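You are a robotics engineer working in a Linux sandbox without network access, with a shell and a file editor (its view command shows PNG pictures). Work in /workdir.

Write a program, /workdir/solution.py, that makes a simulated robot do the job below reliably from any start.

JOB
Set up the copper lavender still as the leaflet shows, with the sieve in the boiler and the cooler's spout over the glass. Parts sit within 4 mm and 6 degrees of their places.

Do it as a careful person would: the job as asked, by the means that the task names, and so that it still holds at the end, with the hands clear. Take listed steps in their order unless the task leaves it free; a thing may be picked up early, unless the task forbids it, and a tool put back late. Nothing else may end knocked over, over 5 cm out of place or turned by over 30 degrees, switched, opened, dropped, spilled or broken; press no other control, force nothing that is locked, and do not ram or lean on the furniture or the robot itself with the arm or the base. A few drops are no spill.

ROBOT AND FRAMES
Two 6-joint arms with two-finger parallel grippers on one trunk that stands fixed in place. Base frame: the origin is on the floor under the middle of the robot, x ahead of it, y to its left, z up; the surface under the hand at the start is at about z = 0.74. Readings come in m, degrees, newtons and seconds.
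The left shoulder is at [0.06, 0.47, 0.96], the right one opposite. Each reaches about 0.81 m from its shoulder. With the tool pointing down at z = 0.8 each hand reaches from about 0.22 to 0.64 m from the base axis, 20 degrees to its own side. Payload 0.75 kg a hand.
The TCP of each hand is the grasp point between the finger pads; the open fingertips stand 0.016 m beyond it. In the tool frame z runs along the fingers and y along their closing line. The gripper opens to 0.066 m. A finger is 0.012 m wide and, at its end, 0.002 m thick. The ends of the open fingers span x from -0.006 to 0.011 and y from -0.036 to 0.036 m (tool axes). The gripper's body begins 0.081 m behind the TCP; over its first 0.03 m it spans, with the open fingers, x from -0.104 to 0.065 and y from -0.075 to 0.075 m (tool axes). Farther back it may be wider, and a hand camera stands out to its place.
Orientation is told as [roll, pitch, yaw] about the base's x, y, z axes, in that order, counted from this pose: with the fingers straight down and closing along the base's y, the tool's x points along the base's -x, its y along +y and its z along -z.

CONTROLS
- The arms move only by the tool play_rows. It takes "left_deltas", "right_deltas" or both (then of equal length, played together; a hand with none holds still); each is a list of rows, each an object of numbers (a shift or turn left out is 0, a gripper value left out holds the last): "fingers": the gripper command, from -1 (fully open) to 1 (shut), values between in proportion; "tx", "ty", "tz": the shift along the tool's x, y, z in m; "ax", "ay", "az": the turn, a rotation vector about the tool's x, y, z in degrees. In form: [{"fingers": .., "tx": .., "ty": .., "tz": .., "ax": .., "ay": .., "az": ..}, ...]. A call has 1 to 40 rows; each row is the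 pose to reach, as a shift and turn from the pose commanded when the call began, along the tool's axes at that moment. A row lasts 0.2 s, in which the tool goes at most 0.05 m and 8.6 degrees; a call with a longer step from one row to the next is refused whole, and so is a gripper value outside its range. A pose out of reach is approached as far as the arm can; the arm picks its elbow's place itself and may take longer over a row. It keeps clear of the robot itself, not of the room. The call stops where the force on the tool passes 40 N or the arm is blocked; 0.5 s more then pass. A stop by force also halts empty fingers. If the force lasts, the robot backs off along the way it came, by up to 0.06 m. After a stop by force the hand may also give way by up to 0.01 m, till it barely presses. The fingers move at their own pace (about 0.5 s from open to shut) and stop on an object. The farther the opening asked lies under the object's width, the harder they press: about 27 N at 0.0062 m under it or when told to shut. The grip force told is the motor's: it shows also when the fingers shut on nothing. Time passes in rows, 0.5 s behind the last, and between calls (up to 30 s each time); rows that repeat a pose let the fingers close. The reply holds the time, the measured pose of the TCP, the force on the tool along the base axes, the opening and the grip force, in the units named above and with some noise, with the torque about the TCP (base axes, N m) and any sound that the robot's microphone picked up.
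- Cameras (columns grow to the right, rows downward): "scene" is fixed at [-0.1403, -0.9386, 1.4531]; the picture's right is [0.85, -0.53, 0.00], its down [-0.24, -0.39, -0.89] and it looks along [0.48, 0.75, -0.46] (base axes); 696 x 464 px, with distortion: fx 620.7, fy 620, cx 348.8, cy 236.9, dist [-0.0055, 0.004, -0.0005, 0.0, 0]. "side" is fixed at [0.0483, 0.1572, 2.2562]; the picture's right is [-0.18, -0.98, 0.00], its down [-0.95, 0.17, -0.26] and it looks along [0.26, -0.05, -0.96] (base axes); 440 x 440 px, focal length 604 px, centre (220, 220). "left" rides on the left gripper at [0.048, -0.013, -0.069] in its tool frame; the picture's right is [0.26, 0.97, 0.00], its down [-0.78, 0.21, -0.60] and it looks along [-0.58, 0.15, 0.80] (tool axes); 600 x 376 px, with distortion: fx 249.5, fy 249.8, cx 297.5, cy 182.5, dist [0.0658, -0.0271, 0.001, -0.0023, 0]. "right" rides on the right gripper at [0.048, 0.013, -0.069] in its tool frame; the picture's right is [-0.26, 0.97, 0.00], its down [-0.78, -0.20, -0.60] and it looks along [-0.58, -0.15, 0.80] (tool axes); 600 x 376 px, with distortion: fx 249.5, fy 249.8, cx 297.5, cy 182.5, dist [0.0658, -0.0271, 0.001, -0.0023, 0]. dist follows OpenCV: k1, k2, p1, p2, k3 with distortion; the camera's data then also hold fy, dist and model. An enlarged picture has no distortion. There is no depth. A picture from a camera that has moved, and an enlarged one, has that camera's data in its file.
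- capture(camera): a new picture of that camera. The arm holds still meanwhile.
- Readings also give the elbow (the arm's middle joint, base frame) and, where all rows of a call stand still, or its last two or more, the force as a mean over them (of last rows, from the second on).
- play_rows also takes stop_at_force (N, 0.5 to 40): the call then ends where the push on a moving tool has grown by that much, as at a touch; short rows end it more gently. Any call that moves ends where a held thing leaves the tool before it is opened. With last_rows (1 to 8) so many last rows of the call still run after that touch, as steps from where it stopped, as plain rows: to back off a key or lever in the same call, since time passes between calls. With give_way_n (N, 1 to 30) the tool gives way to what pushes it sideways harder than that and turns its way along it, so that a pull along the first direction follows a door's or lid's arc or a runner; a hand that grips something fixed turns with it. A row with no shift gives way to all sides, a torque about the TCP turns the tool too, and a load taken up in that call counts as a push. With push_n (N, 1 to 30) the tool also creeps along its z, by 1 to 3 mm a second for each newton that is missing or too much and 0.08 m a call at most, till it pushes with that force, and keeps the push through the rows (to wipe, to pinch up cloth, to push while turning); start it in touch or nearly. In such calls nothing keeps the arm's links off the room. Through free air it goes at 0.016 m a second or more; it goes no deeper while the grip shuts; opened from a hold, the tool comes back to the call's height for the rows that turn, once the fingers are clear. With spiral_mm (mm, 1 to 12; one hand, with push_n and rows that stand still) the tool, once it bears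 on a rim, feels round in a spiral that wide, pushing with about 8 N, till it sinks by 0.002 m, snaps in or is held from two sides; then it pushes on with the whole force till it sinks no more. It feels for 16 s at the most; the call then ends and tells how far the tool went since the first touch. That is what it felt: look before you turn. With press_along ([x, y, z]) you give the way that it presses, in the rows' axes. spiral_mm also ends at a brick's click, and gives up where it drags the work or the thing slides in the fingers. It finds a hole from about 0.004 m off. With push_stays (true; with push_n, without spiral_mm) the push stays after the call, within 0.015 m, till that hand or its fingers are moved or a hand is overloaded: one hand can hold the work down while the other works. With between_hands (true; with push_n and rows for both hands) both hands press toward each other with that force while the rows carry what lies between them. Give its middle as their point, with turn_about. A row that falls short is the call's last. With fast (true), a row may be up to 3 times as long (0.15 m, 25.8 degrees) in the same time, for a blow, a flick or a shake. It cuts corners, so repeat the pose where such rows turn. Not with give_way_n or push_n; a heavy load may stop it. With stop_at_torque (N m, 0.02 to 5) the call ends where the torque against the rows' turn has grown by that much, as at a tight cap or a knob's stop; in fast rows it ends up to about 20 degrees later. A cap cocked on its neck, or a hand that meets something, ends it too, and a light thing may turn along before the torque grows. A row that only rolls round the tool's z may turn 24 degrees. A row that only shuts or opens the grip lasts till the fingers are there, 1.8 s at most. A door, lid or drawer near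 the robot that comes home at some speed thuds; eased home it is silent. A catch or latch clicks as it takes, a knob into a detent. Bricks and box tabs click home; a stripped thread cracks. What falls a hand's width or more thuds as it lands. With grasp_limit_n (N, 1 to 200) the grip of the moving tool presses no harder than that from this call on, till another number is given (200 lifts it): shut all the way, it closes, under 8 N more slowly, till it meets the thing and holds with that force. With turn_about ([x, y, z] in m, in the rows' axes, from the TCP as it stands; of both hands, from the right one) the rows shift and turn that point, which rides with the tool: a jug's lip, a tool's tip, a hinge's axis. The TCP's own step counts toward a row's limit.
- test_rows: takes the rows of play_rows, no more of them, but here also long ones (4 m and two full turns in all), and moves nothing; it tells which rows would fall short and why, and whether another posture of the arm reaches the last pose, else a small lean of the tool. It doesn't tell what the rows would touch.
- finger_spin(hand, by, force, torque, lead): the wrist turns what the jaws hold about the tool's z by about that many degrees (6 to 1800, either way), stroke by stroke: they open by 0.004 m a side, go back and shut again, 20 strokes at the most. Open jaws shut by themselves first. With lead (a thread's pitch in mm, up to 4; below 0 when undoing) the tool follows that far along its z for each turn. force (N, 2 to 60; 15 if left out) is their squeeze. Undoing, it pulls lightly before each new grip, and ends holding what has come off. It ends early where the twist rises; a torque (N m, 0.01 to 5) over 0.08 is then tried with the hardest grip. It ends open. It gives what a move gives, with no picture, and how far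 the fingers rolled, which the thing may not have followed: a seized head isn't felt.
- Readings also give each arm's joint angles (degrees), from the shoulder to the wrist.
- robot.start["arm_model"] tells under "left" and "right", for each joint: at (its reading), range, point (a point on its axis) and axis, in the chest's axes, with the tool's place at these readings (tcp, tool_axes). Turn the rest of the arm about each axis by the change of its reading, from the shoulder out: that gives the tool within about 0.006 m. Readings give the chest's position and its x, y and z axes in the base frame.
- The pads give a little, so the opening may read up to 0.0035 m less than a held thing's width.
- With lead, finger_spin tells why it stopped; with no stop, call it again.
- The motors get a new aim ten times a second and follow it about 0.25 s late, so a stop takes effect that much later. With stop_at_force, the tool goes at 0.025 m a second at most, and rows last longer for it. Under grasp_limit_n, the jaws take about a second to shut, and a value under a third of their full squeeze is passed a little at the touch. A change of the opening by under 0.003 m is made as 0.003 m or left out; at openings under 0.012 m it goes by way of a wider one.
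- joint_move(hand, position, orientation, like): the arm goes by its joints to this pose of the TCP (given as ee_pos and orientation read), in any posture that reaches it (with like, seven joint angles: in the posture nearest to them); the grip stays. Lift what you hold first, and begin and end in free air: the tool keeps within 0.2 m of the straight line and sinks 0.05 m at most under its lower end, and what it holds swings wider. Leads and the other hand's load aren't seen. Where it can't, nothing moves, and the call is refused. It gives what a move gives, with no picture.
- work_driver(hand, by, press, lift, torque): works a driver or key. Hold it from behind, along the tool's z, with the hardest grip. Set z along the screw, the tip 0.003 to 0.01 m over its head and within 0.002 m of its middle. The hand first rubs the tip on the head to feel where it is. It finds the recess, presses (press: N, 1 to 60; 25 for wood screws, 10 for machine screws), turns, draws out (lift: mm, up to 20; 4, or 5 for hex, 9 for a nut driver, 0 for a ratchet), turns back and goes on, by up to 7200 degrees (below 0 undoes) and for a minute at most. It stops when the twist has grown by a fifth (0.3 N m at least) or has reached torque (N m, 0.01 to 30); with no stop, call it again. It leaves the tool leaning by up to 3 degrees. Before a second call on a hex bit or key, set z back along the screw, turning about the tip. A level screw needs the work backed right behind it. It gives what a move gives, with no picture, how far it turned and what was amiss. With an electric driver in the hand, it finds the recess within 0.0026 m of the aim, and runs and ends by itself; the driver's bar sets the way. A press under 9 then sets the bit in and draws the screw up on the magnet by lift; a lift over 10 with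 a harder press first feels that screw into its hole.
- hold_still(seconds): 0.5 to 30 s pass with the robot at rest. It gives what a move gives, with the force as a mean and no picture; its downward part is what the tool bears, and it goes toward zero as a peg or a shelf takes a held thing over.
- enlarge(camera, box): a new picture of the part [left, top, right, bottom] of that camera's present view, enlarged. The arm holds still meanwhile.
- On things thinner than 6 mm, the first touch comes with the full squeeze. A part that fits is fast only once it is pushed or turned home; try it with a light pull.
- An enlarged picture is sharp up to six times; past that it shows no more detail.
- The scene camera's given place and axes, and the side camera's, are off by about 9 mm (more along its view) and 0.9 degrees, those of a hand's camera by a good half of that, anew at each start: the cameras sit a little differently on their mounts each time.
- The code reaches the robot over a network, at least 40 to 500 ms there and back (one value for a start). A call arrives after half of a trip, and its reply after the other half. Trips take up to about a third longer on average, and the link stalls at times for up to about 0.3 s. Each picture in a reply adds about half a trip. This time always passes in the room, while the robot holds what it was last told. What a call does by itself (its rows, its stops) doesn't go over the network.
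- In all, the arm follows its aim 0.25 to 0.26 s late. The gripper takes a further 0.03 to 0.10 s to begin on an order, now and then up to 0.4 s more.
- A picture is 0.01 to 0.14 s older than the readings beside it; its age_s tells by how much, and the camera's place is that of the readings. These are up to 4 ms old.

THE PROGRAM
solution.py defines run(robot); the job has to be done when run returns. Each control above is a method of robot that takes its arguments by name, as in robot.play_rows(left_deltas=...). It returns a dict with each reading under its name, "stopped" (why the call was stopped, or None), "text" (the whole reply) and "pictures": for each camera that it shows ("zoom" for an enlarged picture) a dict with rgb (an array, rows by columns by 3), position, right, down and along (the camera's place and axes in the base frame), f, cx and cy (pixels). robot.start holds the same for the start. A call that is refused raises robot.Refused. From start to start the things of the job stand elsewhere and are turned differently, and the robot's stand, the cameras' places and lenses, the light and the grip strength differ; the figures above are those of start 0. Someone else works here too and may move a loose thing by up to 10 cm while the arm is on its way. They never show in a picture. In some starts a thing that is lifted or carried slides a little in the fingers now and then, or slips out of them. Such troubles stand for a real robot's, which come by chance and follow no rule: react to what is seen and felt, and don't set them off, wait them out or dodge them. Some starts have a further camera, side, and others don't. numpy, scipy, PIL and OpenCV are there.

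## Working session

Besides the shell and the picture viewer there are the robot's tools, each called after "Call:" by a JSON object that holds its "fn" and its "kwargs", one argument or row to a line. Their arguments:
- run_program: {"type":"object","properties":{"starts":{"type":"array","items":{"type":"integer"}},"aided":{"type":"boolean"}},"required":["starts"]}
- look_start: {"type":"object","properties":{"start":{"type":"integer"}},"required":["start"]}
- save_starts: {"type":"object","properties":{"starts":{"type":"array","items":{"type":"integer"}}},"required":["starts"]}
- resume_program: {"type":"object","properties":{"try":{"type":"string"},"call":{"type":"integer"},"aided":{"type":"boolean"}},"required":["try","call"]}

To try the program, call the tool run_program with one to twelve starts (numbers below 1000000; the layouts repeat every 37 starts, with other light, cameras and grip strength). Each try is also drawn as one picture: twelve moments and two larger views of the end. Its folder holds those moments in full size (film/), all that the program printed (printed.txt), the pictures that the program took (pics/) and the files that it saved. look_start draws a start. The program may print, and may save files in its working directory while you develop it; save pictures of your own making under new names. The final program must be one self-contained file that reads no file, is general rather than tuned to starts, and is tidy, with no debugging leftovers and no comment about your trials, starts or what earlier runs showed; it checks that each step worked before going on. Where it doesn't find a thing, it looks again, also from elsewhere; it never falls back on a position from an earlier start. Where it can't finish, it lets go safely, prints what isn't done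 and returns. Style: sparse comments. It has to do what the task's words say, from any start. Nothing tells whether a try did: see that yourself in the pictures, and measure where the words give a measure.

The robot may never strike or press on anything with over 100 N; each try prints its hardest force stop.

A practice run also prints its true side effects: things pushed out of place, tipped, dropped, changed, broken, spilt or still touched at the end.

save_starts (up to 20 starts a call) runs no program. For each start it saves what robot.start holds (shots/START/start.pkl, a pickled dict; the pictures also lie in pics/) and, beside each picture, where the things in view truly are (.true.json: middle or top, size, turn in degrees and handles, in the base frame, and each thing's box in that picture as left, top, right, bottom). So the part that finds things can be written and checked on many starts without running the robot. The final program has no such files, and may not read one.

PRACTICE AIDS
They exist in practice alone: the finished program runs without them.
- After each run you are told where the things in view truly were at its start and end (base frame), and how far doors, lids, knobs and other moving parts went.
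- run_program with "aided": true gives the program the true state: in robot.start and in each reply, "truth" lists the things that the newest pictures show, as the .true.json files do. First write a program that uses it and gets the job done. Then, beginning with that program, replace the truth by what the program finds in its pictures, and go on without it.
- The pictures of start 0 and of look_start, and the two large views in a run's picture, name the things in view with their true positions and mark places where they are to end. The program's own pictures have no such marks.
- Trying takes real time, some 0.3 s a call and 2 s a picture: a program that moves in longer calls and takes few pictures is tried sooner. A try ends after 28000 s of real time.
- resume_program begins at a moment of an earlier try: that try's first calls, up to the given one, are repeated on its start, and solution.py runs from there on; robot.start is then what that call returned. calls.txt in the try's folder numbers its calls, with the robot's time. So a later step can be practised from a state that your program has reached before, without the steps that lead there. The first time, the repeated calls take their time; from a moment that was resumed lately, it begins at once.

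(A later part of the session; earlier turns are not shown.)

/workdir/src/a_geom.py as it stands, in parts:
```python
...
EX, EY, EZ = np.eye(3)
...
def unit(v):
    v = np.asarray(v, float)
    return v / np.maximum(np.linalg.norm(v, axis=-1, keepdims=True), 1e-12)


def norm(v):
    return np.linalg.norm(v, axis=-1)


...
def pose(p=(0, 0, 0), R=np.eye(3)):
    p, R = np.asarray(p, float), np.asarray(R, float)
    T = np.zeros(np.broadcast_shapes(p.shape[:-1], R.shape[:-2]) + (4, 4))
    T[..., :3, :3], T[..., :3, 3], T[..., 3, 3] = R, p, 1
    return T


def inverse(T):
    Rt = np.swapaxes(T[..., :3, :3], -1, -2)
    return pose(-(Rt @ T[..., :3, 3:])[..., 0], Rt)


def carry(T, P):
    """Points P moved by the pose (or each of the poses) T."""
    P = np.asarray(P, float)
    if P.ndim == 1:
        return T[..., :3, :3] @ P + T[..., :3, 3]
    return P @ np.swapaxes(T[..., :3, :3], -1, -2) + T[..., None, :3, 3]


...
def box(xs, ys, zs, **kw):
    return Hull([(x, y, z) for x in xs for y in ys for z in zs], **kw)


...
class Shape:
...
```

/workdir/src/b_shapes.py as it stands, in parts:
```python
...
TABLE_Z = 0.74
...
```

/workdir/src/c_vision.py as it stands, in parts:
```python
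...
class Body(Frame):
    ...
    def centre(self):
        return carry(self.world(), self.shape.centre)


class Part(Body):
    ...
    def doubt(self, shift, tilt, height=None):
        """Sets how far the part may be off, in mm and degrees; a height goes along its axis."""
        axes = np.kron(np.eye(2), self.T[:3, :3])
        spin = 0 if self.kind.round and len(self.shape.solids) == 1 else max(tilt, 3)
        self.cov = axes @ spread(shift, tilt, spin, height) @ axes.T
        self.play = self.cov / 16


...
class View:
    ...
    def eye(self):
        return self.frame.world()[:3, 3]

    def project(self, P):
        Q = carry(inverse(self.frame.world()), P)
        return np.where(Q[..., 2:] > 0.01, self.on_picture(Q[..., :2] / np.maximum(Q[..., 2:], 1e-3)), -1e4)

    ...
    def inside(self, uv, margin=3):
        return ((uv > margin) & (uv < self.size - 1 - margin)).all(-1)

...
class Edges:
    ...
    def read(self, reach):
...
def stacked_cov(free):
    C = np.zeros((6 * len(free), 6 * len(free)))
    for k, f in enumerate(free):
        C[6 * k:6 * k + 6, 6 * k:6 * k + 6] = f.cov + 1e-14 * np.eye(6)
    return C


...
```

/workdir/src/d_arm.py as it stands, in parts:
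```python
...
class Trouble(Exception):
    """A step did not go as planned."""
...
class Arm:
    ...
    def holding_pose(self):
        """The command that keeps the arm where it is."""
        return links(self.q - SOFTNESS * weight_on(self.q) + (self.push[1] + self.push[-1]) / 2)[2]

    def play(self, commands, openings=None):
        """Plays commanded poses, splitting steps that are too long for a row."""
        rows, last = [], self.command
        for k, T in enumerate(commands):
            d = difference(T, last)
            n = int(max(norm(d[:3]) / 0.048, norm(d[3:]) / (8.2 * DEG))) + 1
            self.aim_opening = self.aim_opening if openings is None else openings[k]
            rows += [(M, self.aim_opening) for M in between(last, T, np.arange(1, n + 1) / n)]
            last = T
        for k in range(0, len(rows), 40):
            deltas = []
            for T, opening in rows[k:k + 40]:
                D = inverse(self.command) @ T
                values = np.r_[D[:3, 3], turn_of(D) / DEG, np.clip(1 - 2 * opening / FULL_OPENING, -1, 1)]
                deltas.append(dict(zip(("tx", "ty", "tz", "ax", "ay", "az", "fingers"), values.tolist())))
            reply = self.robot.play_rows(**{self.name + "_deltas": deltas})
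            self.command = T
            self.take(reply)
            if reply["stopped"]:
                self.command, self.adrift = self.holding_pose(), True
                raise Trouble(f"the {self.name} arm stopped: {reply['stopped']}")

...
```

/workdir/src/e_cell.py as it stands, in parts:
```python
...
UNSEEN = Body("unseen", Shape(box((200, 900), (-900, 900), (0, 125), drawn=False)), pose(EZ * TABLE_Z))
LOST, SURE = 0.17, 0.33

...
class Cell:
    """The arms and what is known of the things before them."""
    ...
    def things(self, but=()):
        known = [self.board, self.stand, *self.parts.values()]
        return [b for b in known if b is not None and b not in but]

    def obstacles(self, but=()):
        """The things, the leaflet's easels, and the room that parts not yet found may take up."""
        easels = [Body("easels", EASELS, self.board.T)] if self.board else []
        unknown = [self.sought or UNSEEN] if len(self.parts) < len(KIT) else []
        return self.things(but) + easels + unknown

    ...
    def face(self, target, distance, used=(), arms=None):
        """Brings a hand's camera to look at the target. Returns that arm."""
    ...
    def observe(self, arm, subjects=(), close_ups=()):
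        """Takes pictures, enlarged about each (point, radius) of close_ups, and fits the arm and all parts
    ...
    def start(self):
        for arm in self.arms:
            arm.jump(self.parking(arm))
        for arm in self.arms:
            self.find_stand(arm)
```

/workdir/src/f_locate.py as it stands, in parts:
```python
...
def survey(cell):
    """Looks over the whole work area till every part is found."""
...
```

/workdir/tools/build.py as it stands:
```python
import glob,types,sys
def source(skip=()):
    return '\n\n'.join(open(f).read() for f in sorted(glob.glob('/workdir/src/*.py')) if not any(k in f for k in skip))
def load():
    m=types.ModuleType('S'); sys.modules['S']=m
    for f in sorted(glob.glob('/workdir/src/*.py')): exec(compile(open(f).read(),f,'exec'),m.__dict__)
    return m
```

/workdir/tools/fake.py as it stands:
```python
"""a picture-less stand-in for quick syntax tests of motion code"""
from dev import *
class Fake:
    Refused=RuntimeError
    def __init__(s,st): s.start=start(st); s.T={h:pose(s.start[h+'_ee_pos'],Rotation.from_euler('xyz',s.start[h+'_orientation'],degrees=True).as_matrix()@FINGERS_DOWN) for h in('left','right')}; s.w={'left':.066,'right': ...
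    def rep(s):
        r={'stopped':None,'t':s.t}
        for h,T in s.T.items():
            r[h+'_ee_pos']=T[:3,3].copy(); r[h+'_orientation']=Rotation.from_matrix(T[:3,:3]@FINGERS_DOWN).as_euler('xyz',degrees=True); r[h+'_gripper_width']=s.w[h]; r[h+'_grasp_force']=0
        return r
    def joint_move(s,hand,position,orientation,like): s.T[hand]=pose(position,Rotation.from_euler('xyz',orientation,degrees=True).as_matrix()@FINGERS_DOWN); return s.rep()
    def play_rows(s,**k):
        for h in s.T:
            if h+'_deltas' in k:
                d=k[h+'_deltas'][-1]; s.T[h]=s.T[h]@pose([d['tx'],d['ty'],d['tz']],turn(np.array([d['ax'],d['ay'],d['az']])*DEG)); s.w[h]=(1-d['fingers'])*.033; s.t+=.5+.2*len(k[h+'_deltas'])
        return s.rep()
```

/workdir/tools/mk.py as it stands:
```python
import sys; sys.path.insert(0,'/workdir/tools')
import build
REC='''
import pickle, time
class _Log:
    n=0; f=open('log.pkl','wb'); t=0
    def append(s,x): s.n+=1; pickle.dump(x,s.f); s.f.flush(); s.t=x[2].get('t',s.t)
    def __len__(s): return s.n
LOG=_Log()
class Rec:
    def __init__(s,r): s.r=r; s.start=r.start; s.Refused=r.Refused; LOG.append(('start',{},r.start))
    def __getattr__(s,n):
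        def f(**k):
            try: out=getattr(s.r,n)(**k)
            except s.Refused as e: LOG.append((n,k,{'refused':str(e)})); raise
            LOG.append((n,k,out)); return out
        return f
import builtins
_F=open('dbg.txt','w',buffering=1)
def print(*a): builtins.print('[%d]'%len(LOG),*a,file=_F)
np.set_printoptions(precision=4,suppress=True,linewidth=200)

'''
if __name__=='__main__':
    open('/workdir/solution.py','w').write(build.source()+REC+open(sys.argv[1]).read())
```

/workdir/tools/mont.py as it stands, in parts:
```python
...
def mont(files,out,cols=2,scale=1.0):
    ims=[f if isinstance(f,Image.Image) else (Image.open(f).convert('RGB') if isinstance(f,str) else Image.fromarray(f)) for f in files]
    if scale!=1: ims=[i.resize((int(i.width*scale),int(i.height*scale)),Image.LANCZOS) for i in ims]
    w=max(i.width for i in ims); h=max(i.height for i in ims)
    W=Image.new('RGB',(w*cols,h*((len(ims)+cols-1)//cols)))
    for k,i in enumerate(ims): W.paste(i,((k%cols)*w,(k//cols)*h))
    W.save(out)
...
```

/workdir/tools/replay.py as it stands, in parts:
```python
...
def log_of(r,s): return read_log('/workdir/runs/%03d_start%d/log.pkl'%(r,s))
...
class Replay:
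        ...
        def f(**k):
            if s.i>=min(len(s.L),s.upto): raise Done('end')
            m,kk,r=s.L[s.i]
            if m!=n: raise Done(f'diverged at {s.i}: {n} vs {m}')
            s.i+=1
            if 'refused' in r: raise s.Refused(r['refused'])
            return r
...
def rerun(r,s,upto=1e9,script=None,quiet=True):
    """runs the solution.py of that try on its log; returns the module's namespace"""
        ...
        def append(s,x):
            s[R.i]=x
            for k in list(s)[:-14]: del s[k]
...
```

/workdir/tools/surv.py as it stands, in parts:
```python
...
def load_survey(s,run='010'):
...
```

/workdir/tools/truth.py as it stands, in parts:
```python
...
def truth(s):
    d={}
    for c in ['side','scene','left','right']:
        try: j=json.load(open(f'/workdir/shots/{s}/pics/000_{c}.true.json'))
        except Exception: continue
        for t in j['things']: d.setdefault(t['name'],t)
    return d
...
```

View /workdir/view/b.png

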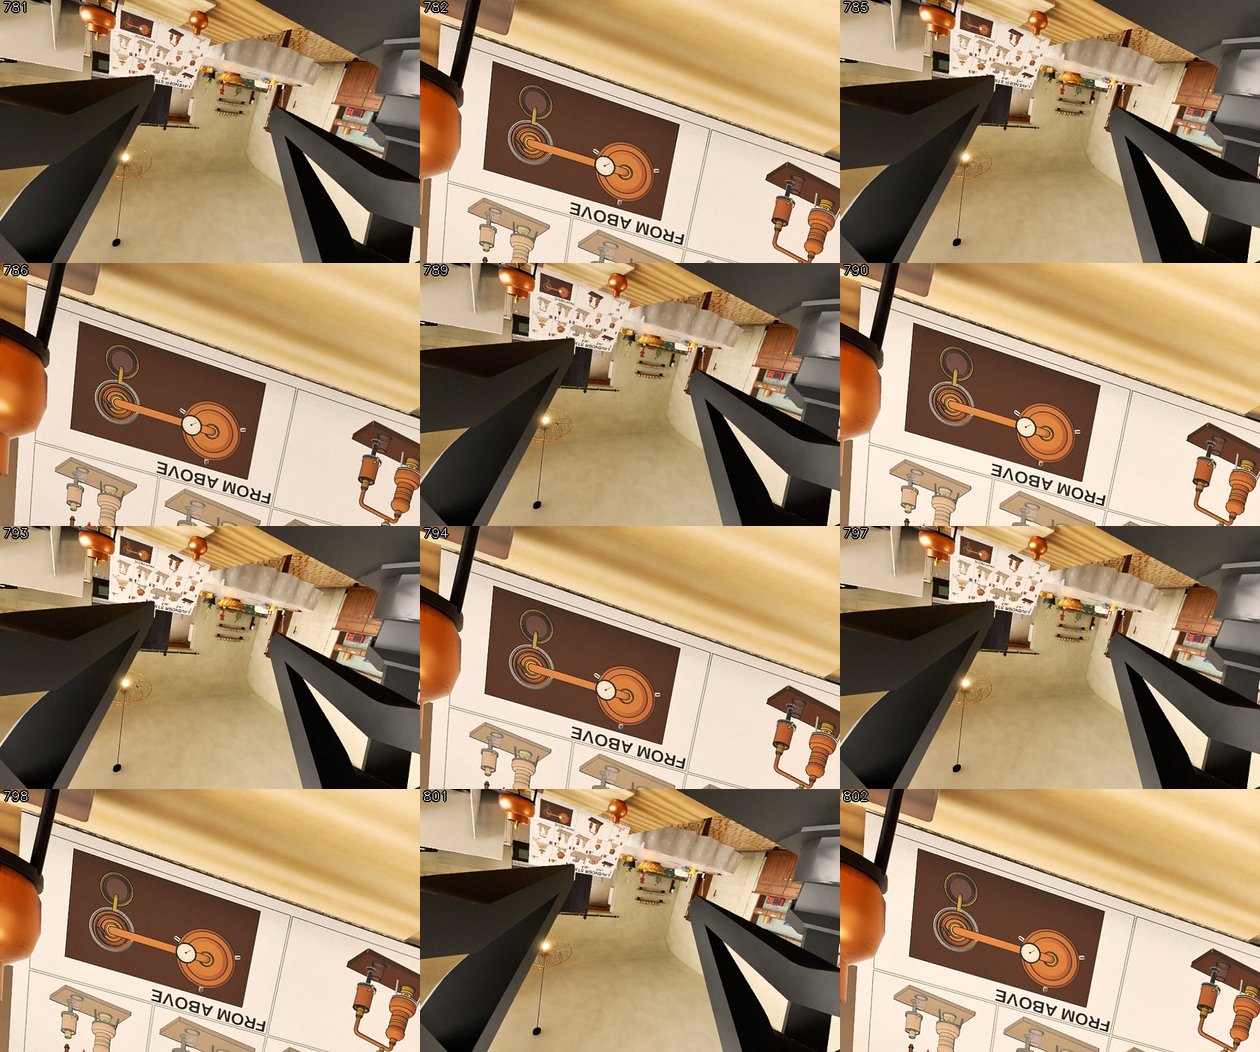

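```bash
cd /workdir/tools; export OMP_NUM_THREADS=1 OPENBLAS_NUM_THREADS=1; grep -n "glass" ../runs/012_start{15,7,36,2,27}/dbg.txt | grep -v observe | cut -c1-200; cat n4.py n5.py
```

```text
../runs/012_start15/dbg.txt:21:[48] found collecting glass 0.50 [ 0.456 -0.346  0.778] tilt 180 
../runs/012_start15/dbg.txt:60:[129] found collecting glass 0.65 [ 0.457 -0.345  0.778] tilt 180 
../runs/012_start15/dbg.txt:61:[129] ===== collecting glass  246.2
../runs/012_start15/dbg.txt:62:[129] plan collecting glass  right set down [ 0.3  -0.07  0.76] tilt 90 cost 8.4 width 36 tilts 40o 50u drop 0.0 [115.  56.] [ 83. 135.]
../runs/012_start15/dbg.txt:81:[185] Not done: collecting glass, boiler, sieve, column, onion head, cooler, cooling coil, swan neck, thermometer
../runs/012_start7/dbg.txt:22:[48] found collecting glass 0.49 [ 0.327 -0.124  0.757] tilt 90 
../runs/012_start7/dbg.txt:61:[136] Not done: collecting glass, boiler, sieve, column, onion head, cooler, cooling coil, swan neck, thermometer
../runs/012_start36/dbg.txt:25:[49] found collecting glass 0.60 [ 0.346 -0.487  0.758] tilt 91 
../runs/012_start36/dbg.txt:44:[98] Not done: spirit burner, collecting glass, boiler, sieve, column, onion head, cooler, cooling coil, swan neck, thermometer
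../runs/012_start2/dbg.txt:19:[48] found collecting glass 0.62 [ 0.465 -0.266  0.777] tilt 180 
../runs/012_start2/dbg.txt:48:[113] Not done: spirit burner, collecting glass, boiler, sieve, column, onion head, cooler, cooling coil, swan neck, thermometer
../runs/012_start27/dbg.txt:20:[48] found collecting glass 0.53 [ 0.454 -0.325  0.778] tilt 180 
../runs/012_start27/dbg.txt:52:[127] Not done: spirit burner, collecting glass, boiler, sieve, column, onion head, cooler, cooling coil, swan neck, thermometer
from replay import *
L=log_of(11,0); O=pickle.load(open('/tmp/out11.pkl','rb'))
def views(o):
    i,arm,Ws,tool,op,held,B=o; out=[]; tf=Frame(tool,cov=spread(1,.3))
    for k,W in enumerate(Ws):
        pic=list(L[i-len(Ws)+k][2]['pictures'].values())[0]; v=View(pic,Frame(inverse(tool)@W,tf))
        v.screens=[Body("finger", FINGERS[s], pose(EY * s * op / 2), tf) for s in (-1, 1)]; out.append(v)
    return out
if __name__=='__main__':
    print([(o[0],o[5]) for o in O if o[0]>370])
    ims=[]
    for o in O:
        if o[0] in(374,377,415,418):
            T=o[6]['board']@NECK_ON_POSTS if o[0]<400 else [p for p in O if p[0]==421 or p[0]>421][0][6]['swan neck']
            ims.append(rectify(views(o)[1],T,-15,150,0,105,ppm=5))
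    mont(ims,'../view/a.png',2)
from n4 import *
from scipy.optimize import minimize
names='r b1 z1 b2 z2 cr ct sr st sx'.split()
def make(p):
    r,b1,z1,b2,z2,cr,ct,sr,st,sx=p
    pl=lambda x,z: Turned([(0, 0), (4.5, 0), (6, 1.5), (6, 12), (cr, 12), (cr, ct), (0, ct)], (x, 0, z))
    return Shape(Pipe([(0,0,15)]+arc(b1,z1-b1,b1,180,93)+arc(135-b2,z2-b2,b2,93,0)+[(135,0,53)],r),pl(0,0),pl(135,38),
      Turned([(0, 79), (sr, 79, 0), (sr, st), (4.6, st), (3.2, st-1.8), (3.2, 80), (0, 80)], (sx, 0, 0)))
p=np.array([5.4,14,69,11,75,9,15.8,6.6,96,105.])
G=[]
for ids in([374,377,381,384,386],[412,415,418,422,425,427],[449,452,455,472,476,481,486]):
    os_=[o for o in O if o[0] in ids]; o=os_[-1]
    others=[Body('board',BOARD,o[6]['board']),Body('stand',STAND,o[6]['stand'])]+[Body(n,KIT[n].shape,o[6][n]) for n in('boiler','column','onion head','cooler','cooling coil')]
    if ids[0]==374: T=o[6]['board']@NECK_ON_POSTS
    else:
        a=carry(o[6]['cooling coil'],np.array([0,0,82.3])*MM); b=carry(o[6]['onion head'],np.array([0,0,48.2])*MM); R=about(2, math.atan2(b[1] - a[1], b[0] - a[0])); T=pose((a + b) / 2 - R @ np.array([67.5, 0, 19]) * MM, R)
    G.append([Body('neck',make(p),T),T,[views(x) for x in os_],others])
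def poses():
    for nk,T,V,others in G:
        nk.cov=spread(.7,.5); cams=[v[0].frame.parent for v in V]; cur=nk.T; nk.T=T
        for c in cams: c.cov=spread(1,.3)
        E=fit(sum(V,[]),[nk]+others,[nk]+cams,wide=False,rounds=2,guess=[cur]); print('  ',(difference(nk.T,T,nk.pivot)/UNITS).round(2),'%.3f'%agreement(E,nk)[0])
def score(p):
    sh=make(p); tot=[]
    for nk,T,V,others in G:
        nk.shape=sh
        for v in sum(V,[]):
            if v.faces(nk):
                e=Edges(v,nk,others+[nk],5); tot.append(e.support(1.0))
    return np.concatenate(tot).mean()
steps=np.array([.12,1.2,.5,1.2,.5,.25,.4,.15,.4,.4])
for it in range(5):
    score(p); poses(); s0=score(p)
    for k in range(len(p)):
        d=np.eye(len(p))[k]*steps[k]; a,c=score(p-d),score(p+d); cur=a+c-2*s0
        t=np.clip((a-c)/(2*cur),-1.2,1.2) if cur<0 else (1 if c>a else -1)
        s1=score(p+t*d)
        if s1>s0: p,s0=p+t*d,s1
    print(it,'%.3f'%s0,dict(zip(names,p.round(2).tolist())))
```

```bash
cd /workdir/tools; export OMP_NUM_THREADS=1 OPENBLAS_NUM_THREADS=1; cat > g1.py <<'E'
from replay import *
def crop(v,c,r=0.04,size=400):
    uv=v.project(c); h=r*v.f[0]/norm(c-v.eye())
    return cv2.warpAffine(v.rgb,np.array([[2*h/size,0,uv[0]-h],[0,2*h/size,uv[1]-h]]),(size,size),flags=cv2.INTER_CUBIC|cv2.WARP_INVERSE_MAP)
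ims=[]
for s,upto in((15,140),(7,140),(12,140)):
    ns=rerun(12,s,upto); cell=ns['cell']; g=cell.parts.get('collecting glass') or cell.sought
    if g is None: c={7:np.array([0.327,-0.124,0.757])}[s]
    else: c=g.centre()
    n=0
    for k,(views,edges) in ns['SEEN'].items():
        v=views[-1]
        if v.inside(v.project(c),60) and k>118 and n<4: ims.append(crop(v,c)); n+=1
mont(ims,'../view/a.png',4,0.8)
E
time python g1.py
```

```text
endTraceback (most recent call last):
  File "/workdir/tools/g1.py", line 8, in <module>
    if g is None: c={7:np.array([0.327,-0.124,0.757])}[s]
                    ~~~~~~~~~~~~~~~~~~~~~~~~~~~~~~~~~~^^^
KeyError: 15

real	0m30.415s
user	0m30.133s
sys	0m0.308s
```

View /workdir/view/a.png

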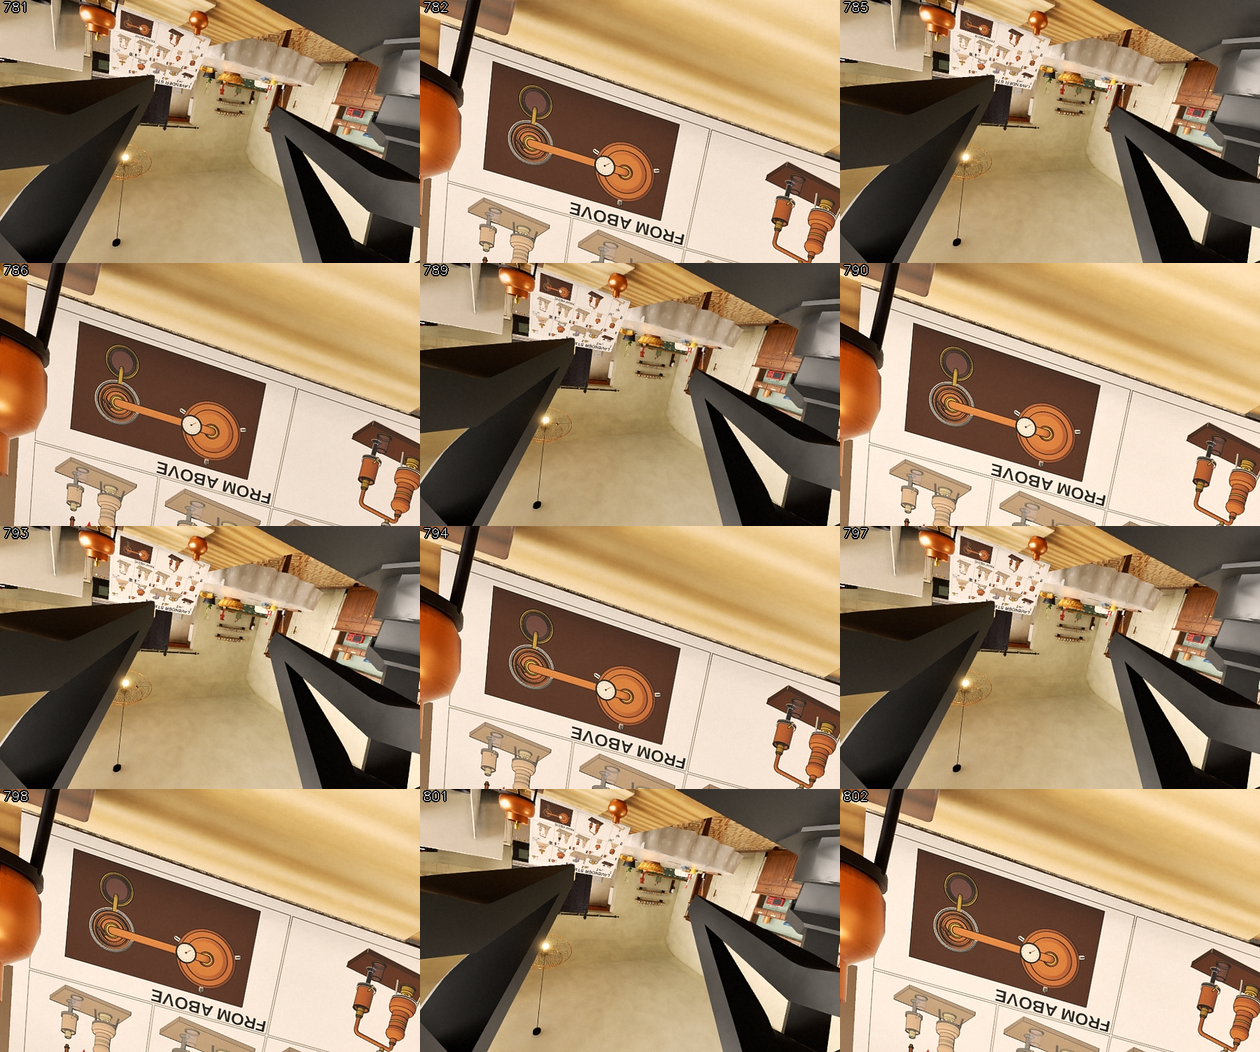

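```bash
cd /workdir/tools; export OMP_NUM_THREADS=1 OPENBLAS_NUM_THREADS=1; cat > g1.py <<'E'
from replay import *
ims=[]
for s,a,b in((15,122,131),(7,112,136),(12,120,150),(5,120,150),(8,120,150)):
    L=log_of(12,s); z=[i for i in range(a,min(b,len(L))) if L[i][0]=='enlarge']
    for i in z[:3]:
        im=L[i][2]['pictures']['zoom']['rgb']; h,w=im.shape[:2]; im=im[:,(w-h)//2:(w+h)//2][h//8:-h//8,h//8:-h//8]; im=cv2.resize(im,(330,330),interpolation=cv2.INTER_CUBIC); cv2.putText(im,f'{s}/{i}',(4,16),0,.6,(255,255,255),2); ims.append(im)
mont(ims,'../view/a.png',4,1)
E
time python g1.py
```

```text
real	0m1.636s
user	0m1.231s
sys	0m0.362s
```

View /workdir/view/a.png

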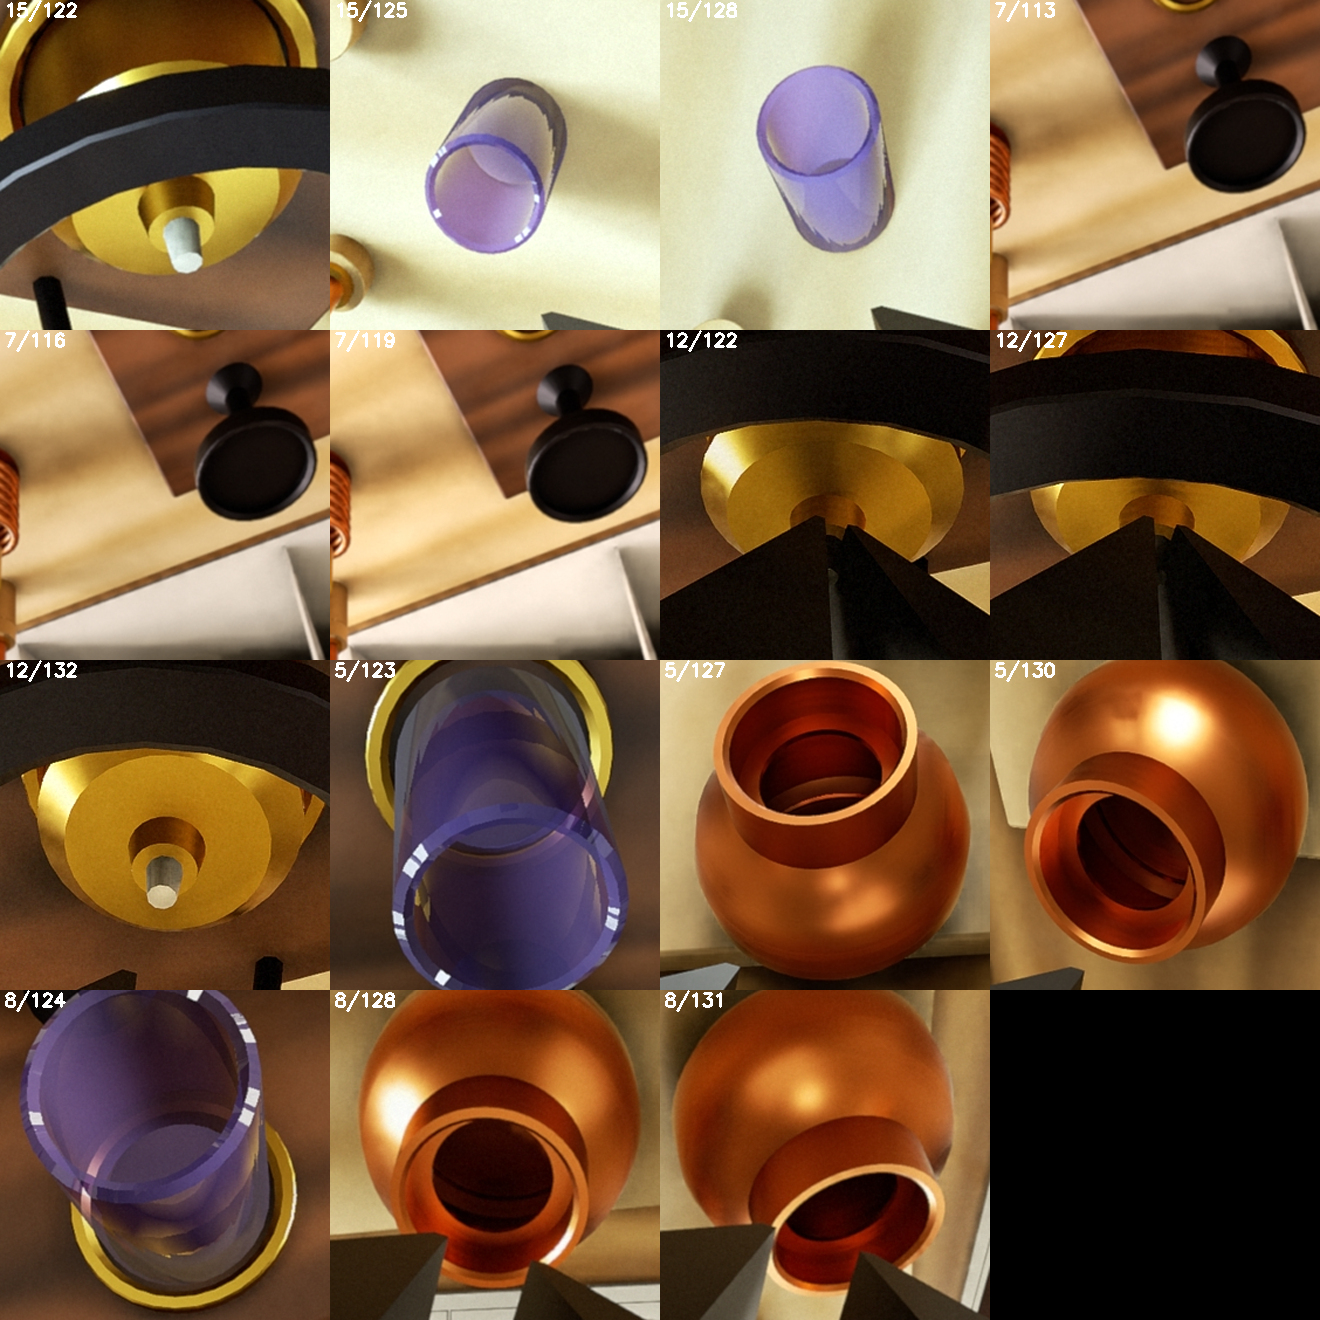

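```bash
cd /workdir/tools; export OMP_NUM_THREADS=1 OPENBLAS_NUM_THREADS=1; ls ../runs | tr '\n' ' '; cat truth.py; cat > g1.py <<'E'
from surv import *
def crop(v,c,r=0.04,size=260):
    uv=v.project(c); h=r*v.f[0]/norm(c-v.eye())
    return cv2.warpAffine(v.rgb,np.array([[2*h/size,0,uv[0]-h],[0,2*h/size,uv[1]-h]]),(size,size),flags=cv2.INTER_CUBIC|cv2.WARP_INVERSE_MAP)
ims=[]
for s in (4,7,9,28,36):
    if not os.path.exists(f'/workdir/runs/010_start{s}'): continue
    c,V=load_survey(s); t=truth(s); tb=t['lavender still board']['centre'] if 'lavender still board' in t else (.55,-.02)
    p=carry(c.board.T@inverse(pose([tb[0],tb[1],.74])),np.array(t['collecting glass']['centre'])); print(s,t['collecting glass'])
    ims+=[crop(z,p) for k,w,z in V if z.inside(z.project(p),30)][:5]
mont(ims,'../view/a.png',5,1)
E
time python g1.py
```

```text
003_start0 004_start0 005_start0 005_start15 005_start19 005_start2 005_start27 005_start8 006_start0 006_start12 006_start5 007_start0 007_start5 008_start0 008_start5 009_start0 010_start11 010_start15 010_start16 010_start2 010_start27 010_start28 010_start3 010_start36 010_start4 010_start7 011_start0 011_start12 011_start5 012_start12 012_start15 012_start18 012_start2 012_start27 012_start34 012_start36 012_start5 012_start7 012_start8 013_start34 import json,glob,pickle,numpy as np
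def truth(s):
    d={}
    for c in ['side','scene','left','right']:
        try: j=json.load(open(f'/workdir/shots/{s}/pics/000_{c}.true.json'))
        except Exception: continue
        for t in j['things']: d.setdefault(t['name'],t)
    return d
def start(s): return pickle.load(open(f'/workdir/shots/{s}/start.pkl','rb'))
4 {'name': 'collecting glass', 'centre': [0.347, -0.252, 0.758], 'size': [0.036, 0.036, 0.048], 'yaw': 92.0, 'tilt': 90, 'foot_top_z': [0.733, 0.782], 'box': [242, 254, 252, 269]}
7 {'name': 'collecting glass', 'centre': [0.33, -0.144, 0.757], 'size': [0.036, 0.036, 0.048], 'yaw': 93.0, 'tilt': 91, 'foot_top_z': [0.732, 0.783], 'box': [312, 259, 328, 278]}
28 {'name': 'collecting glass', 'centre': [0.331, -0.019, 0.757], 'size': [0.036, 0.036, 0.048], 'yaw': 88.0, 'tilt': 90, 'foot_top_z': [0.732, 0.783], 'box': [332, 224, 357, 250]}
36 {'name': 'collecting glass', 'centre': [0.329, -0.489, 0.757], 'size': [0.036, 0.036, 0.048], 'yaw': -91.0, 'tilt': 90, 'foot_top_z': [0.732, 0.783], 'box': [379, 240, 400, 264]}
real	0m2.138s
user	0m1.974s
sys	0m0.148s
```

View /workdir/view/a.png

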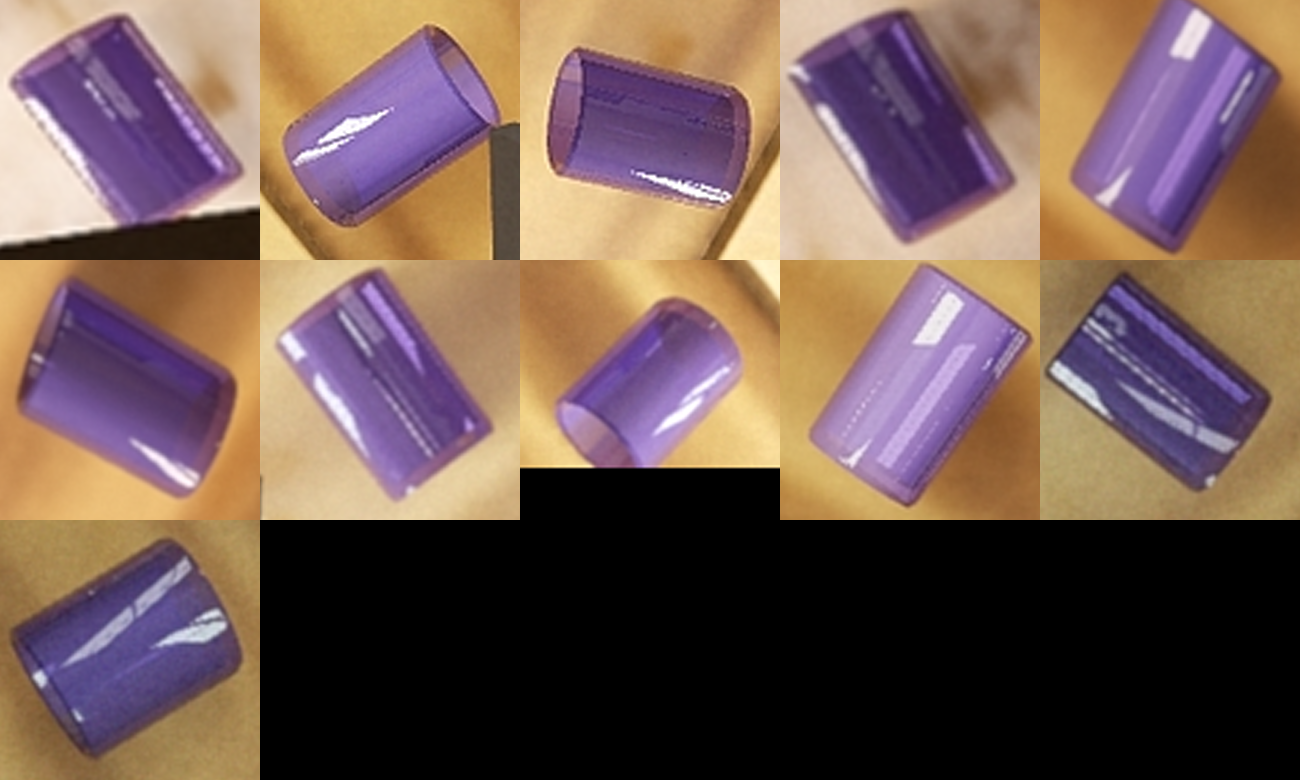

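```bash
cd /workdir; cp -r src bak/src_012; python - <<'E'
import re
def sub(f,a,b,n=1):
    s=open('src/'+f).read(); assert s.count(a)>=1,(f,a); open('src/'+f,'w').write(s.replace(a,b) if n==0 else s.replace(a,b,n))
sub('c_vision.py',"spin = 0 if self.kind.round","spin = 0.3 if self.kind.round")
sub('c_vision.py',"f.cov + 1e-14 * np.eye(6)","(f.cov + f.cov.T) / 2 + 1e-11 * np.eye(6)")
sub('d_arm.py','''            if reply["stopped"]:
                self.command, self.adrift = self.holding_pose(), True
                raise Trouble(f"the {self.name} arm stopped: {reply['stopped']}")''','''            if reply["stopped"] or "out of reach" in reply["text"]:
                self.command, self.adrift = self.holding_pose(), True
                raise Trouble(f"the {self.name} arm stopped: {reply['stopped'] or 'out of reach'}")''')
sub('e_cell.py','''LOST, SURE''','''TRUNK = Body("trunk", Shape(box((-200, 185), (-650, 650), (0, 150), drawn=False),
                            *[box((-20, 145), (y - 85, y + 85), (150, 260), drawn=False) for y in (-470, 470)]),
             pose(EZ * TABLE_Z))
LOST, SURE''')
sub('e_cell.py','''"""The things, the leaflet's easels, and''','''"""The things, the robot's trunk, the leaflet's easels, and''')
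sub('e_cell.py',"self.things(but) + easels + unknown","self.things(but) + [TRUNK] + easels + unknown")
E
sed -n 60,325p src/a_geom.py
```

```text
    R = turn(d[3:]) @ T[:3, :3]
    return pose(carry(T, pivot) + d[:3] - R @ pivot, R)


def difference(A, B, pivot=np.zeros(3)):
    """The nudge that takes B to A."""
    return np.r_[carry(A, pivot) - carry(B, pivot), turn_of(A[:3, :3] @ B[:3, :3].T)]


def swing(a, b):
    """The smallest rotation that takes direction a to direction b."""
    c = np.cross(a, b)
    if norm(c) < 1e-9 and a @ b < 0:
        return turn(math.pi * unit(np.cross(a, EX if abs(a[0]) < 0.9 else EY)))
    return turn(unit(c) * math.atan2(norm(c), a @ b))


def angle(a, b):
    return np.arctan2(norm(np.cross(a, b)), (a * b).sum(-1))


def about(axis, a):
    a = np.asarray(a, float)
    i, j = (axis + 1) % 3, (axis + 2) % 3
    R = np.zeros(a.shape + (3, 3))
    R[..., axis, axis] = 1
    R[..., i, i] = R[..., j, j] = np.cos(a)
    R[..., j, i], R[..., i, j] = np.sin(a), -np.sin(a)
    return R


def grid(*axes):
    """Every combination of the values, as one flat array for each axis."""
    return [g.ravel() for g in np.meshgrid(*axes, indexing="ij")]


# ---------------------------------------------------------------- solids
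# outline() gives edge points, their tangents and outward normals, and which of them
# are outer contours; blocks() tells which sight lines are cut; pieces() gives convex
# clouds of points that together cover the solid.

class Turned:
    """A solid of revolution. Profile in mm, anticlockwise; a third entry 0 marks a blended corner."""

    def __init__(self, profile, at=(0, 0, 0), step=1.5):
        self.at, self.drawn = np.array(at) * MM, True
        self.a = a = np.array([p[:2] for p in profile], float) * MM
        self.e = e = np.roll(a, -1, 0) - a
        self.n = n = unit(np.c_[e[:, 1], -e[:, 0]])
        self.centre = self.at + EZ * (a[:, 1].max() + a[:, 1].min()) / 2
        self.radius = norm(a - [0, self.centre[2] - self.at[2]]).max()
        rings, walls = [], []
        for i, p in enumerate(profile):
            if p[0] > 0:
                k = max(10, int(2 * math.pi * round(p[0]) / step / 1.5))
                sharp = p[2] if len(p) > 2 else 1
                rings += [(i, 2 * math.pi * (j + 0.37 * i) / k, sharp) for j in range(k)]
            if abs(n[i, 0]) > 0.1 and a[i, 0] + e[i, 0] / 2 > 1e-6:
                k = int(norm(e[i]) / MM / step + 0.3)
                walls += [(i, (j + 0.5) / k, side) for j in range(k) for side in (-1, 1)]
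        self.rings, self.walls = np.array(rings), np.array(walls).reshape(-1, 3)
        self.table = None

    def lift(self, rz, phi):
        return np.c_[rz[:, 0] * np.cos(phi), rz[:, 0] * np.sin(phi), rz[:, 1]]

    def outline(self, eye):
        eye = eye - self.at
        i, phi, sharp = self.rings[:, 0].astype(int), self.rings[:, 1], self.rings[:, 2] > 0
        P = self.lift(self.a[i], phi)
        n1, n2 = self.lift(self.n[i - 1], phi), self.lift(self.n[i], phi)
        f1, f2 = ((eye - P) * n1).sum(1) > 0, ((eye - P) * n2).sum(1) > 0
        convex = (self.n[i - 1] * self.e[i]).sum(1) < 0
        rim = (f1 != f2) & convex
        ok = rim | (f1 & f2 & sharp)
        D = np.c_[-np.sin(phi), np.cos(phi), 0 * phi]
        j = self.walls[:, 0].astype(int)
        rz, n = self.a[j] + self.walls[:, 1:2] * self.e[j], self.n[j]
        c = (n[:, 0] * rz[:, 0] - n[:, 1] * (eye[2] - rz[:, 1])) / (n[:, 0] * math.hypot(*eye[:2]) + 1e-12)
        psi = math.atan2(eye[1], eye[0]) + self.walls[:, 2] * np.arccos(np.clip(c, -1, 1))
        seen = (np.abs(c) < 0.97) & (n[:, 0] > 0)
        return (np.r_[P, self.lift(rz, psi)] + self.at, np.r_[D, unit(self.lift(self.e[j], psi))],
                np.r_[unit(n1 + n2), self.lift(n, psi)], np.r_[rim, seen], np.r_[ok, seen])

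    def blocks(self, P, eye):
        o, d = P - self.at, eye - P
        nr, nz = self.n[:, 0] + 1e-4 * (self.n[:, 0] == 0), self.n[:, 1]
        g = (nr * self.a[:, 0] + nz * self.a[:, 1]) - np.outer(o[:, 2], nz)
        h = np.outer(d[:, 2], nz)
        A = np.outer((d[:, :2] ** 2).sum(1), nr ** 2) - h * h
        B = np.outer((o[:, :2] * d[:, :2]).sum(1), nr ** 2) + g * h
        C = np.outer((o[:, :2] ** 2).sum(1), nr ** 2) - g * g
        disc = B * B - A * C
        root, hit = np.sqrt(np.maximum(disc, 0)), False
        for sign in (-1, 1):
            t = (-B + sign * root) / (A + 1e-30)
            r, z = (g - h * t) / nr, o[:, 2:] + d[:, 2:] * t
            s = ((r - self.a[:, 0]) * self.e[:, 0] + (z - self.a[:, 1]) * self.e[:, 1]) / (self.e ** 2).sum(1)
            hit = hit | ((disc > 0) & (t > 0) & (t < 1) & (s >= 0) & (s <= 1) & (r > 1e-6))
        return hit.any(1)

    def distance(self, P):
        cell, pad = 0.4 * MM, 80 * MM
        low = self.a[:, 1].min() - pad
        if self.table is None:
            r, z = np.meshgrid(np.arange(0, self.a[:, 0].max() + pad, cell),
                               np.arange(low, self.a[:, 1].max() + pad, cell), indexing="ij")
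            gap, inside = np.full(r.shape, 1.0), np.zeros(r.shape, bool)
            for (r0, z0), (er, ez) in zip(self.a, self.e):
                if r0 + er / 2 > 1e-6:
                    s = np.clip(((r - r0) * er + (z - z0) * ez) / (er * er + ez * ez), 0, 1)
                    gap = np.minimum(gap, np.hypot(r - r0 - s * er, z - z0 - s * ez))
                    inside ^= ((z0 > z) != (z0 + ez > z)) & (r < r0 + er * (z - z0) / (ez or 1))
            self.table = np.where(inside, -gap, gap).astype(np.float32)
        Q = P - self.at
        i = np.minimum(np.hypot(Q[:, 0], Q[:, 1]) / cell + 0.5, self.table.shape[0] - 1)
        j = np.clip((Q[:, 2] - low) / cell + 0.5, 0, self.table.shape[1] - 1)
        return self.table[i.astype(int), j.astype(int)]

    def skin(self, step):
        rz = np.concatenate([a + np.outer(np.arange(k) / k, e) for a, e in zip(self.a, self.e)
                             for k in [int(norm(e) / step) + 1] if a[0] + e[0] / 2 > 1e-6])
        counts = (2 * math.pi * rz[:, 0] / step).astype(int) + 1
        phi = np.concatenate([2 * math.pi * np.arange(k) / k for k in counts])
        return self.lift(np.repeat(rz, counts, 0), phi) + self.at

    def pieces(self):
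        phi = np.tile(np.arange(0, 360, 15) * DEG, 2)
        return [self.lift(np.repeat([a, a + e], 24, 0), phi) + self.at for a, e in zip(self.a, self.e)]


class Pipe:
    """A round tube along a line of points (mm)."""

    def __init__(self, points, r, step=1.5):
        points = np.array(points, float)
        s = np.r_[0, np.cumsum(norm(np.diff(points, axis=0)))]
        at = np.linspace(0, s[-1], int(round(s[-1] / step / 2)) * 2 + 1)
        self.line = np.stack([np.interp(at, s, c) for c in points.T], 1) * MM
        self.along = unit(np.gradient(self.line, axis=0))
        self.r, self.drawn = r * MM, True
        self.beads = self.line[::max(1, int(0.7 * r / step))]
        self.centre = (self.line.max(0) + self.line.min(0)) / 2
        self.radius = norm(self.line - self.centre).max() + self.r

    def outline(self, eye):
        v = eye - self.line
        across = v - self.along * (v * self.along).sum(1, keepdims=True)
        c = np.minimum(self.r / norm(across), 1)[:, None]
        side = unit(np.cross(self.along, across)) * np.sqrt(1 - c * c)
        N = np.r_[unit(across) * c + side, unit(across) * c - side]
        ok = np.tile(norm(across) > 0.4 * norm(v), 2)
        return np.tile(self.line, (2, 1)) + self.r * N, np.tile(self.along, (2, 1)), N, ok, ok

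    def blocks(self, P, eye):
        d, b = unit(P - eye), self.beads - eye
        t = d @ b.T
        return (((b * b).sum(1) - t * t < self.r ** 2) & (t > 0) & (t < norm(P - eye)[:, None])).any(1)

    def distance(self, P):
        d2 = [((self.beads ** 2).sum(1) - 2 * Q @ self.beads.T).min(1) for Q in np.array_split(P, len(P) // 4000 + 1)]
        return np.sqrt(np.maximum(np.concatenate(d2) + (P * P).sum(1), 0)) - self.r

    def skin(self, step):
        k = max(1, int(step / norm(self.line[1] - self.line[0])))
        line, along = self.line[::k], self.along[::k]
        u = unit(np.cross(along, unit([0.31, 0.83, 0.46])))
        v = np.cross(along, u)
        return np.concatenate([line + self.r * (u * math.cos(a) + v * math.sin(a))
                               for a in np.arange(0, 360, 60) * DEG])

    def pieces(self):
        rings = np.swapaxes(self.skin(0.006).reshape(6, -1, 3), 0, 1)
        return [np.r_[a, b] for a, b in zip(rings, rings[1:])]


class Hull:
    """The convex hull of some corners (mm)."""

    def __init__(self, corners, drawn=True, step=3.0):
        self.corners = V = np.array(corners, float) * MM
        self.drawn = drawn
        hull = ConvexHull(V)
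        self.faces = hull.simplices
        self.planes = np.unique(hull.equations.round(7), axis=0)
        self.centre = (V.max(0) + V.min(0)) / 2
        self.radius = norm(V - self.centre).max()
        rows = []
        for f, others in enumerate(hull.neighbors if drawn else []):
            for k, g in enumerate(others):
                n1, n2 = hull.equations[f, :3], hull.equations[g, :3]
                if f < g and n1 @ n2 < 0.999:
                    a, b = V[np.delete(hull.simplices[f], k)]
                    m = int(norm(b - a) / MM / step) + 1
                    rows += [np.r_[a + (b - a) * (j + 0.5) / m, unit(b - a), n1, n2] for j in range(m)]
        self.edges = np.array(rows).reshape(-1, 4, 3).transpose(1, 0, 2)

    def outline(self, eye):
        P, D, n1, n2 = self.edges
        f1, f2 = ((eye - P) * n1).sum(1) > 0, ((eye - P) * n2).sum(1) > 0
        return P, D, unit(n1 + n2), f1 != f2, (f1 != f2) | (f1 & f2 & ((n1 * n2).sum(1) < 0.8))

    def blocks(self, P, eye):
        g = P @ self.planes[:, :3].T + self.planes[:, 3]
        h = (eye - P) @ self.planes[:, :3].T + 1e-15
        t = -g / h
        enter, leave = np.where(h < 0, t, 0).max(1), np.where(h > 0, t, 1).min(1)
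        return np.maximum(enter, 0) < np.minimum(leave, 1)

    def distance(self, P):
        return (P @ self.planes[:, :3].T + self.planes[:, 3]).max(1)

    def skin(self, step):
        out = []
        for a, b, c in self.corners[self.faces]:
            k = int(max(norm(b - a), norm(c - a), norm(c - b)) / step * 2) + 1
            i, j = np.nonzero(np.add.outer(np.arange(k + 1), np.arange(k + 1)) <= k)
            out.append(a + np.outer(i / k, b - a) + np.outer(j / k, c - a))
        return np.r_[self.corners, thinned(np.concatenate(out), step)]

    def pieces(self):
        return [self.skin(self.radius / 2)]


def box(xs, ys, zs, **kw):
    return Hull([(x, y, z) for x in xs for y in ys for z in zs], **kw)


def thinned(P, step):
    return P[np.unique(np.round(P / step).astype(int), axis=0, return_index=True)[1]]


class Shape:
    def __init__(self, *solids):
        self.solids = solids
        self.skins, self.sketches = {}, {}
        P = self.skin(max(0.005, max(s.radius for s in solids) / 8))
        self.low, self.high = P.min(0), P.max(0)
        self.centre = (self.low + self.high) / 2
        self.radius = norm(P - self.centre).max() + MM
        self.corners = thinned(P[ConvexHull(P).vertices], 0.005)

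    def blocks(self, P, eye):
        out = np.zeros(len(P), bool)
        d = P - eye
        length = norm(d)
        for s in self.solids:
            c = s.centre - eye
            t = np.clip(d @ c / length ** 2, 0, 1)
            near = (norm(d * t[:, None] - c) < s.radius) & ~out
            if near.any():
                out[near] = s.blocks(P[near], eye)
        return out

    def distance(self, P, far=0.05):
        out = np.full(len(P), far)
        for s in self.solids:
            near = ((P - s.centre) ** 2).sum(1) < (s.radius + far) ** 2
            if near.any():
                out[near] = np.minimum(out[near], s.distance(P[near]))
        return out

    def skin(self, step):
        if step not in self.skins:
            self.skins[step] = np.concatenate([s.skin(step) for s in self.solids])
        return self.skins[step]
```

```bash
cd /workdir; cat > tools/x8.py <<'E'
def run(robot):
    import traceback
    robot=Rec(robot); cell=Cell(robot); V=[]
    try:
        cell.start(); survey(cell)
        lying=abs(cell.parts['collecting glass'].T[2,2])<0.5
        for name,part in list(cell.parts.items()):
            odd=part.T[2,2]<0.99
            if name=='swan neck' or lying and not odd: continue
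            used=[]
            for k in range(8 if name=='collecting glass' else 5):
                arm=cell.face(part.centre(),0.22,used)
                i=len(LOG); views,edges=cell.observe(arm,[part],[(part.centre(),part.shape.radius+0.008)])
                used.append(unit(part.centre()-views[0].eye()))
                V.append(dict(i=i,n=len(views),name=name,arm=arm.name,tool=views[0].frame.parent.T,mount=arm.mount.T,opening=arm.opening,parts={n:b.T for n,b in cell.parts.items()}))
    except Exception: builtins.print(traceback.format_exc()[-300:]); print(traceback.format_exc())
    LOG.append(('x',{},dict(V=V,board=cell.board.T)))
E
python tools/mk.py tools/x8.py
```

```text
(no output)
```

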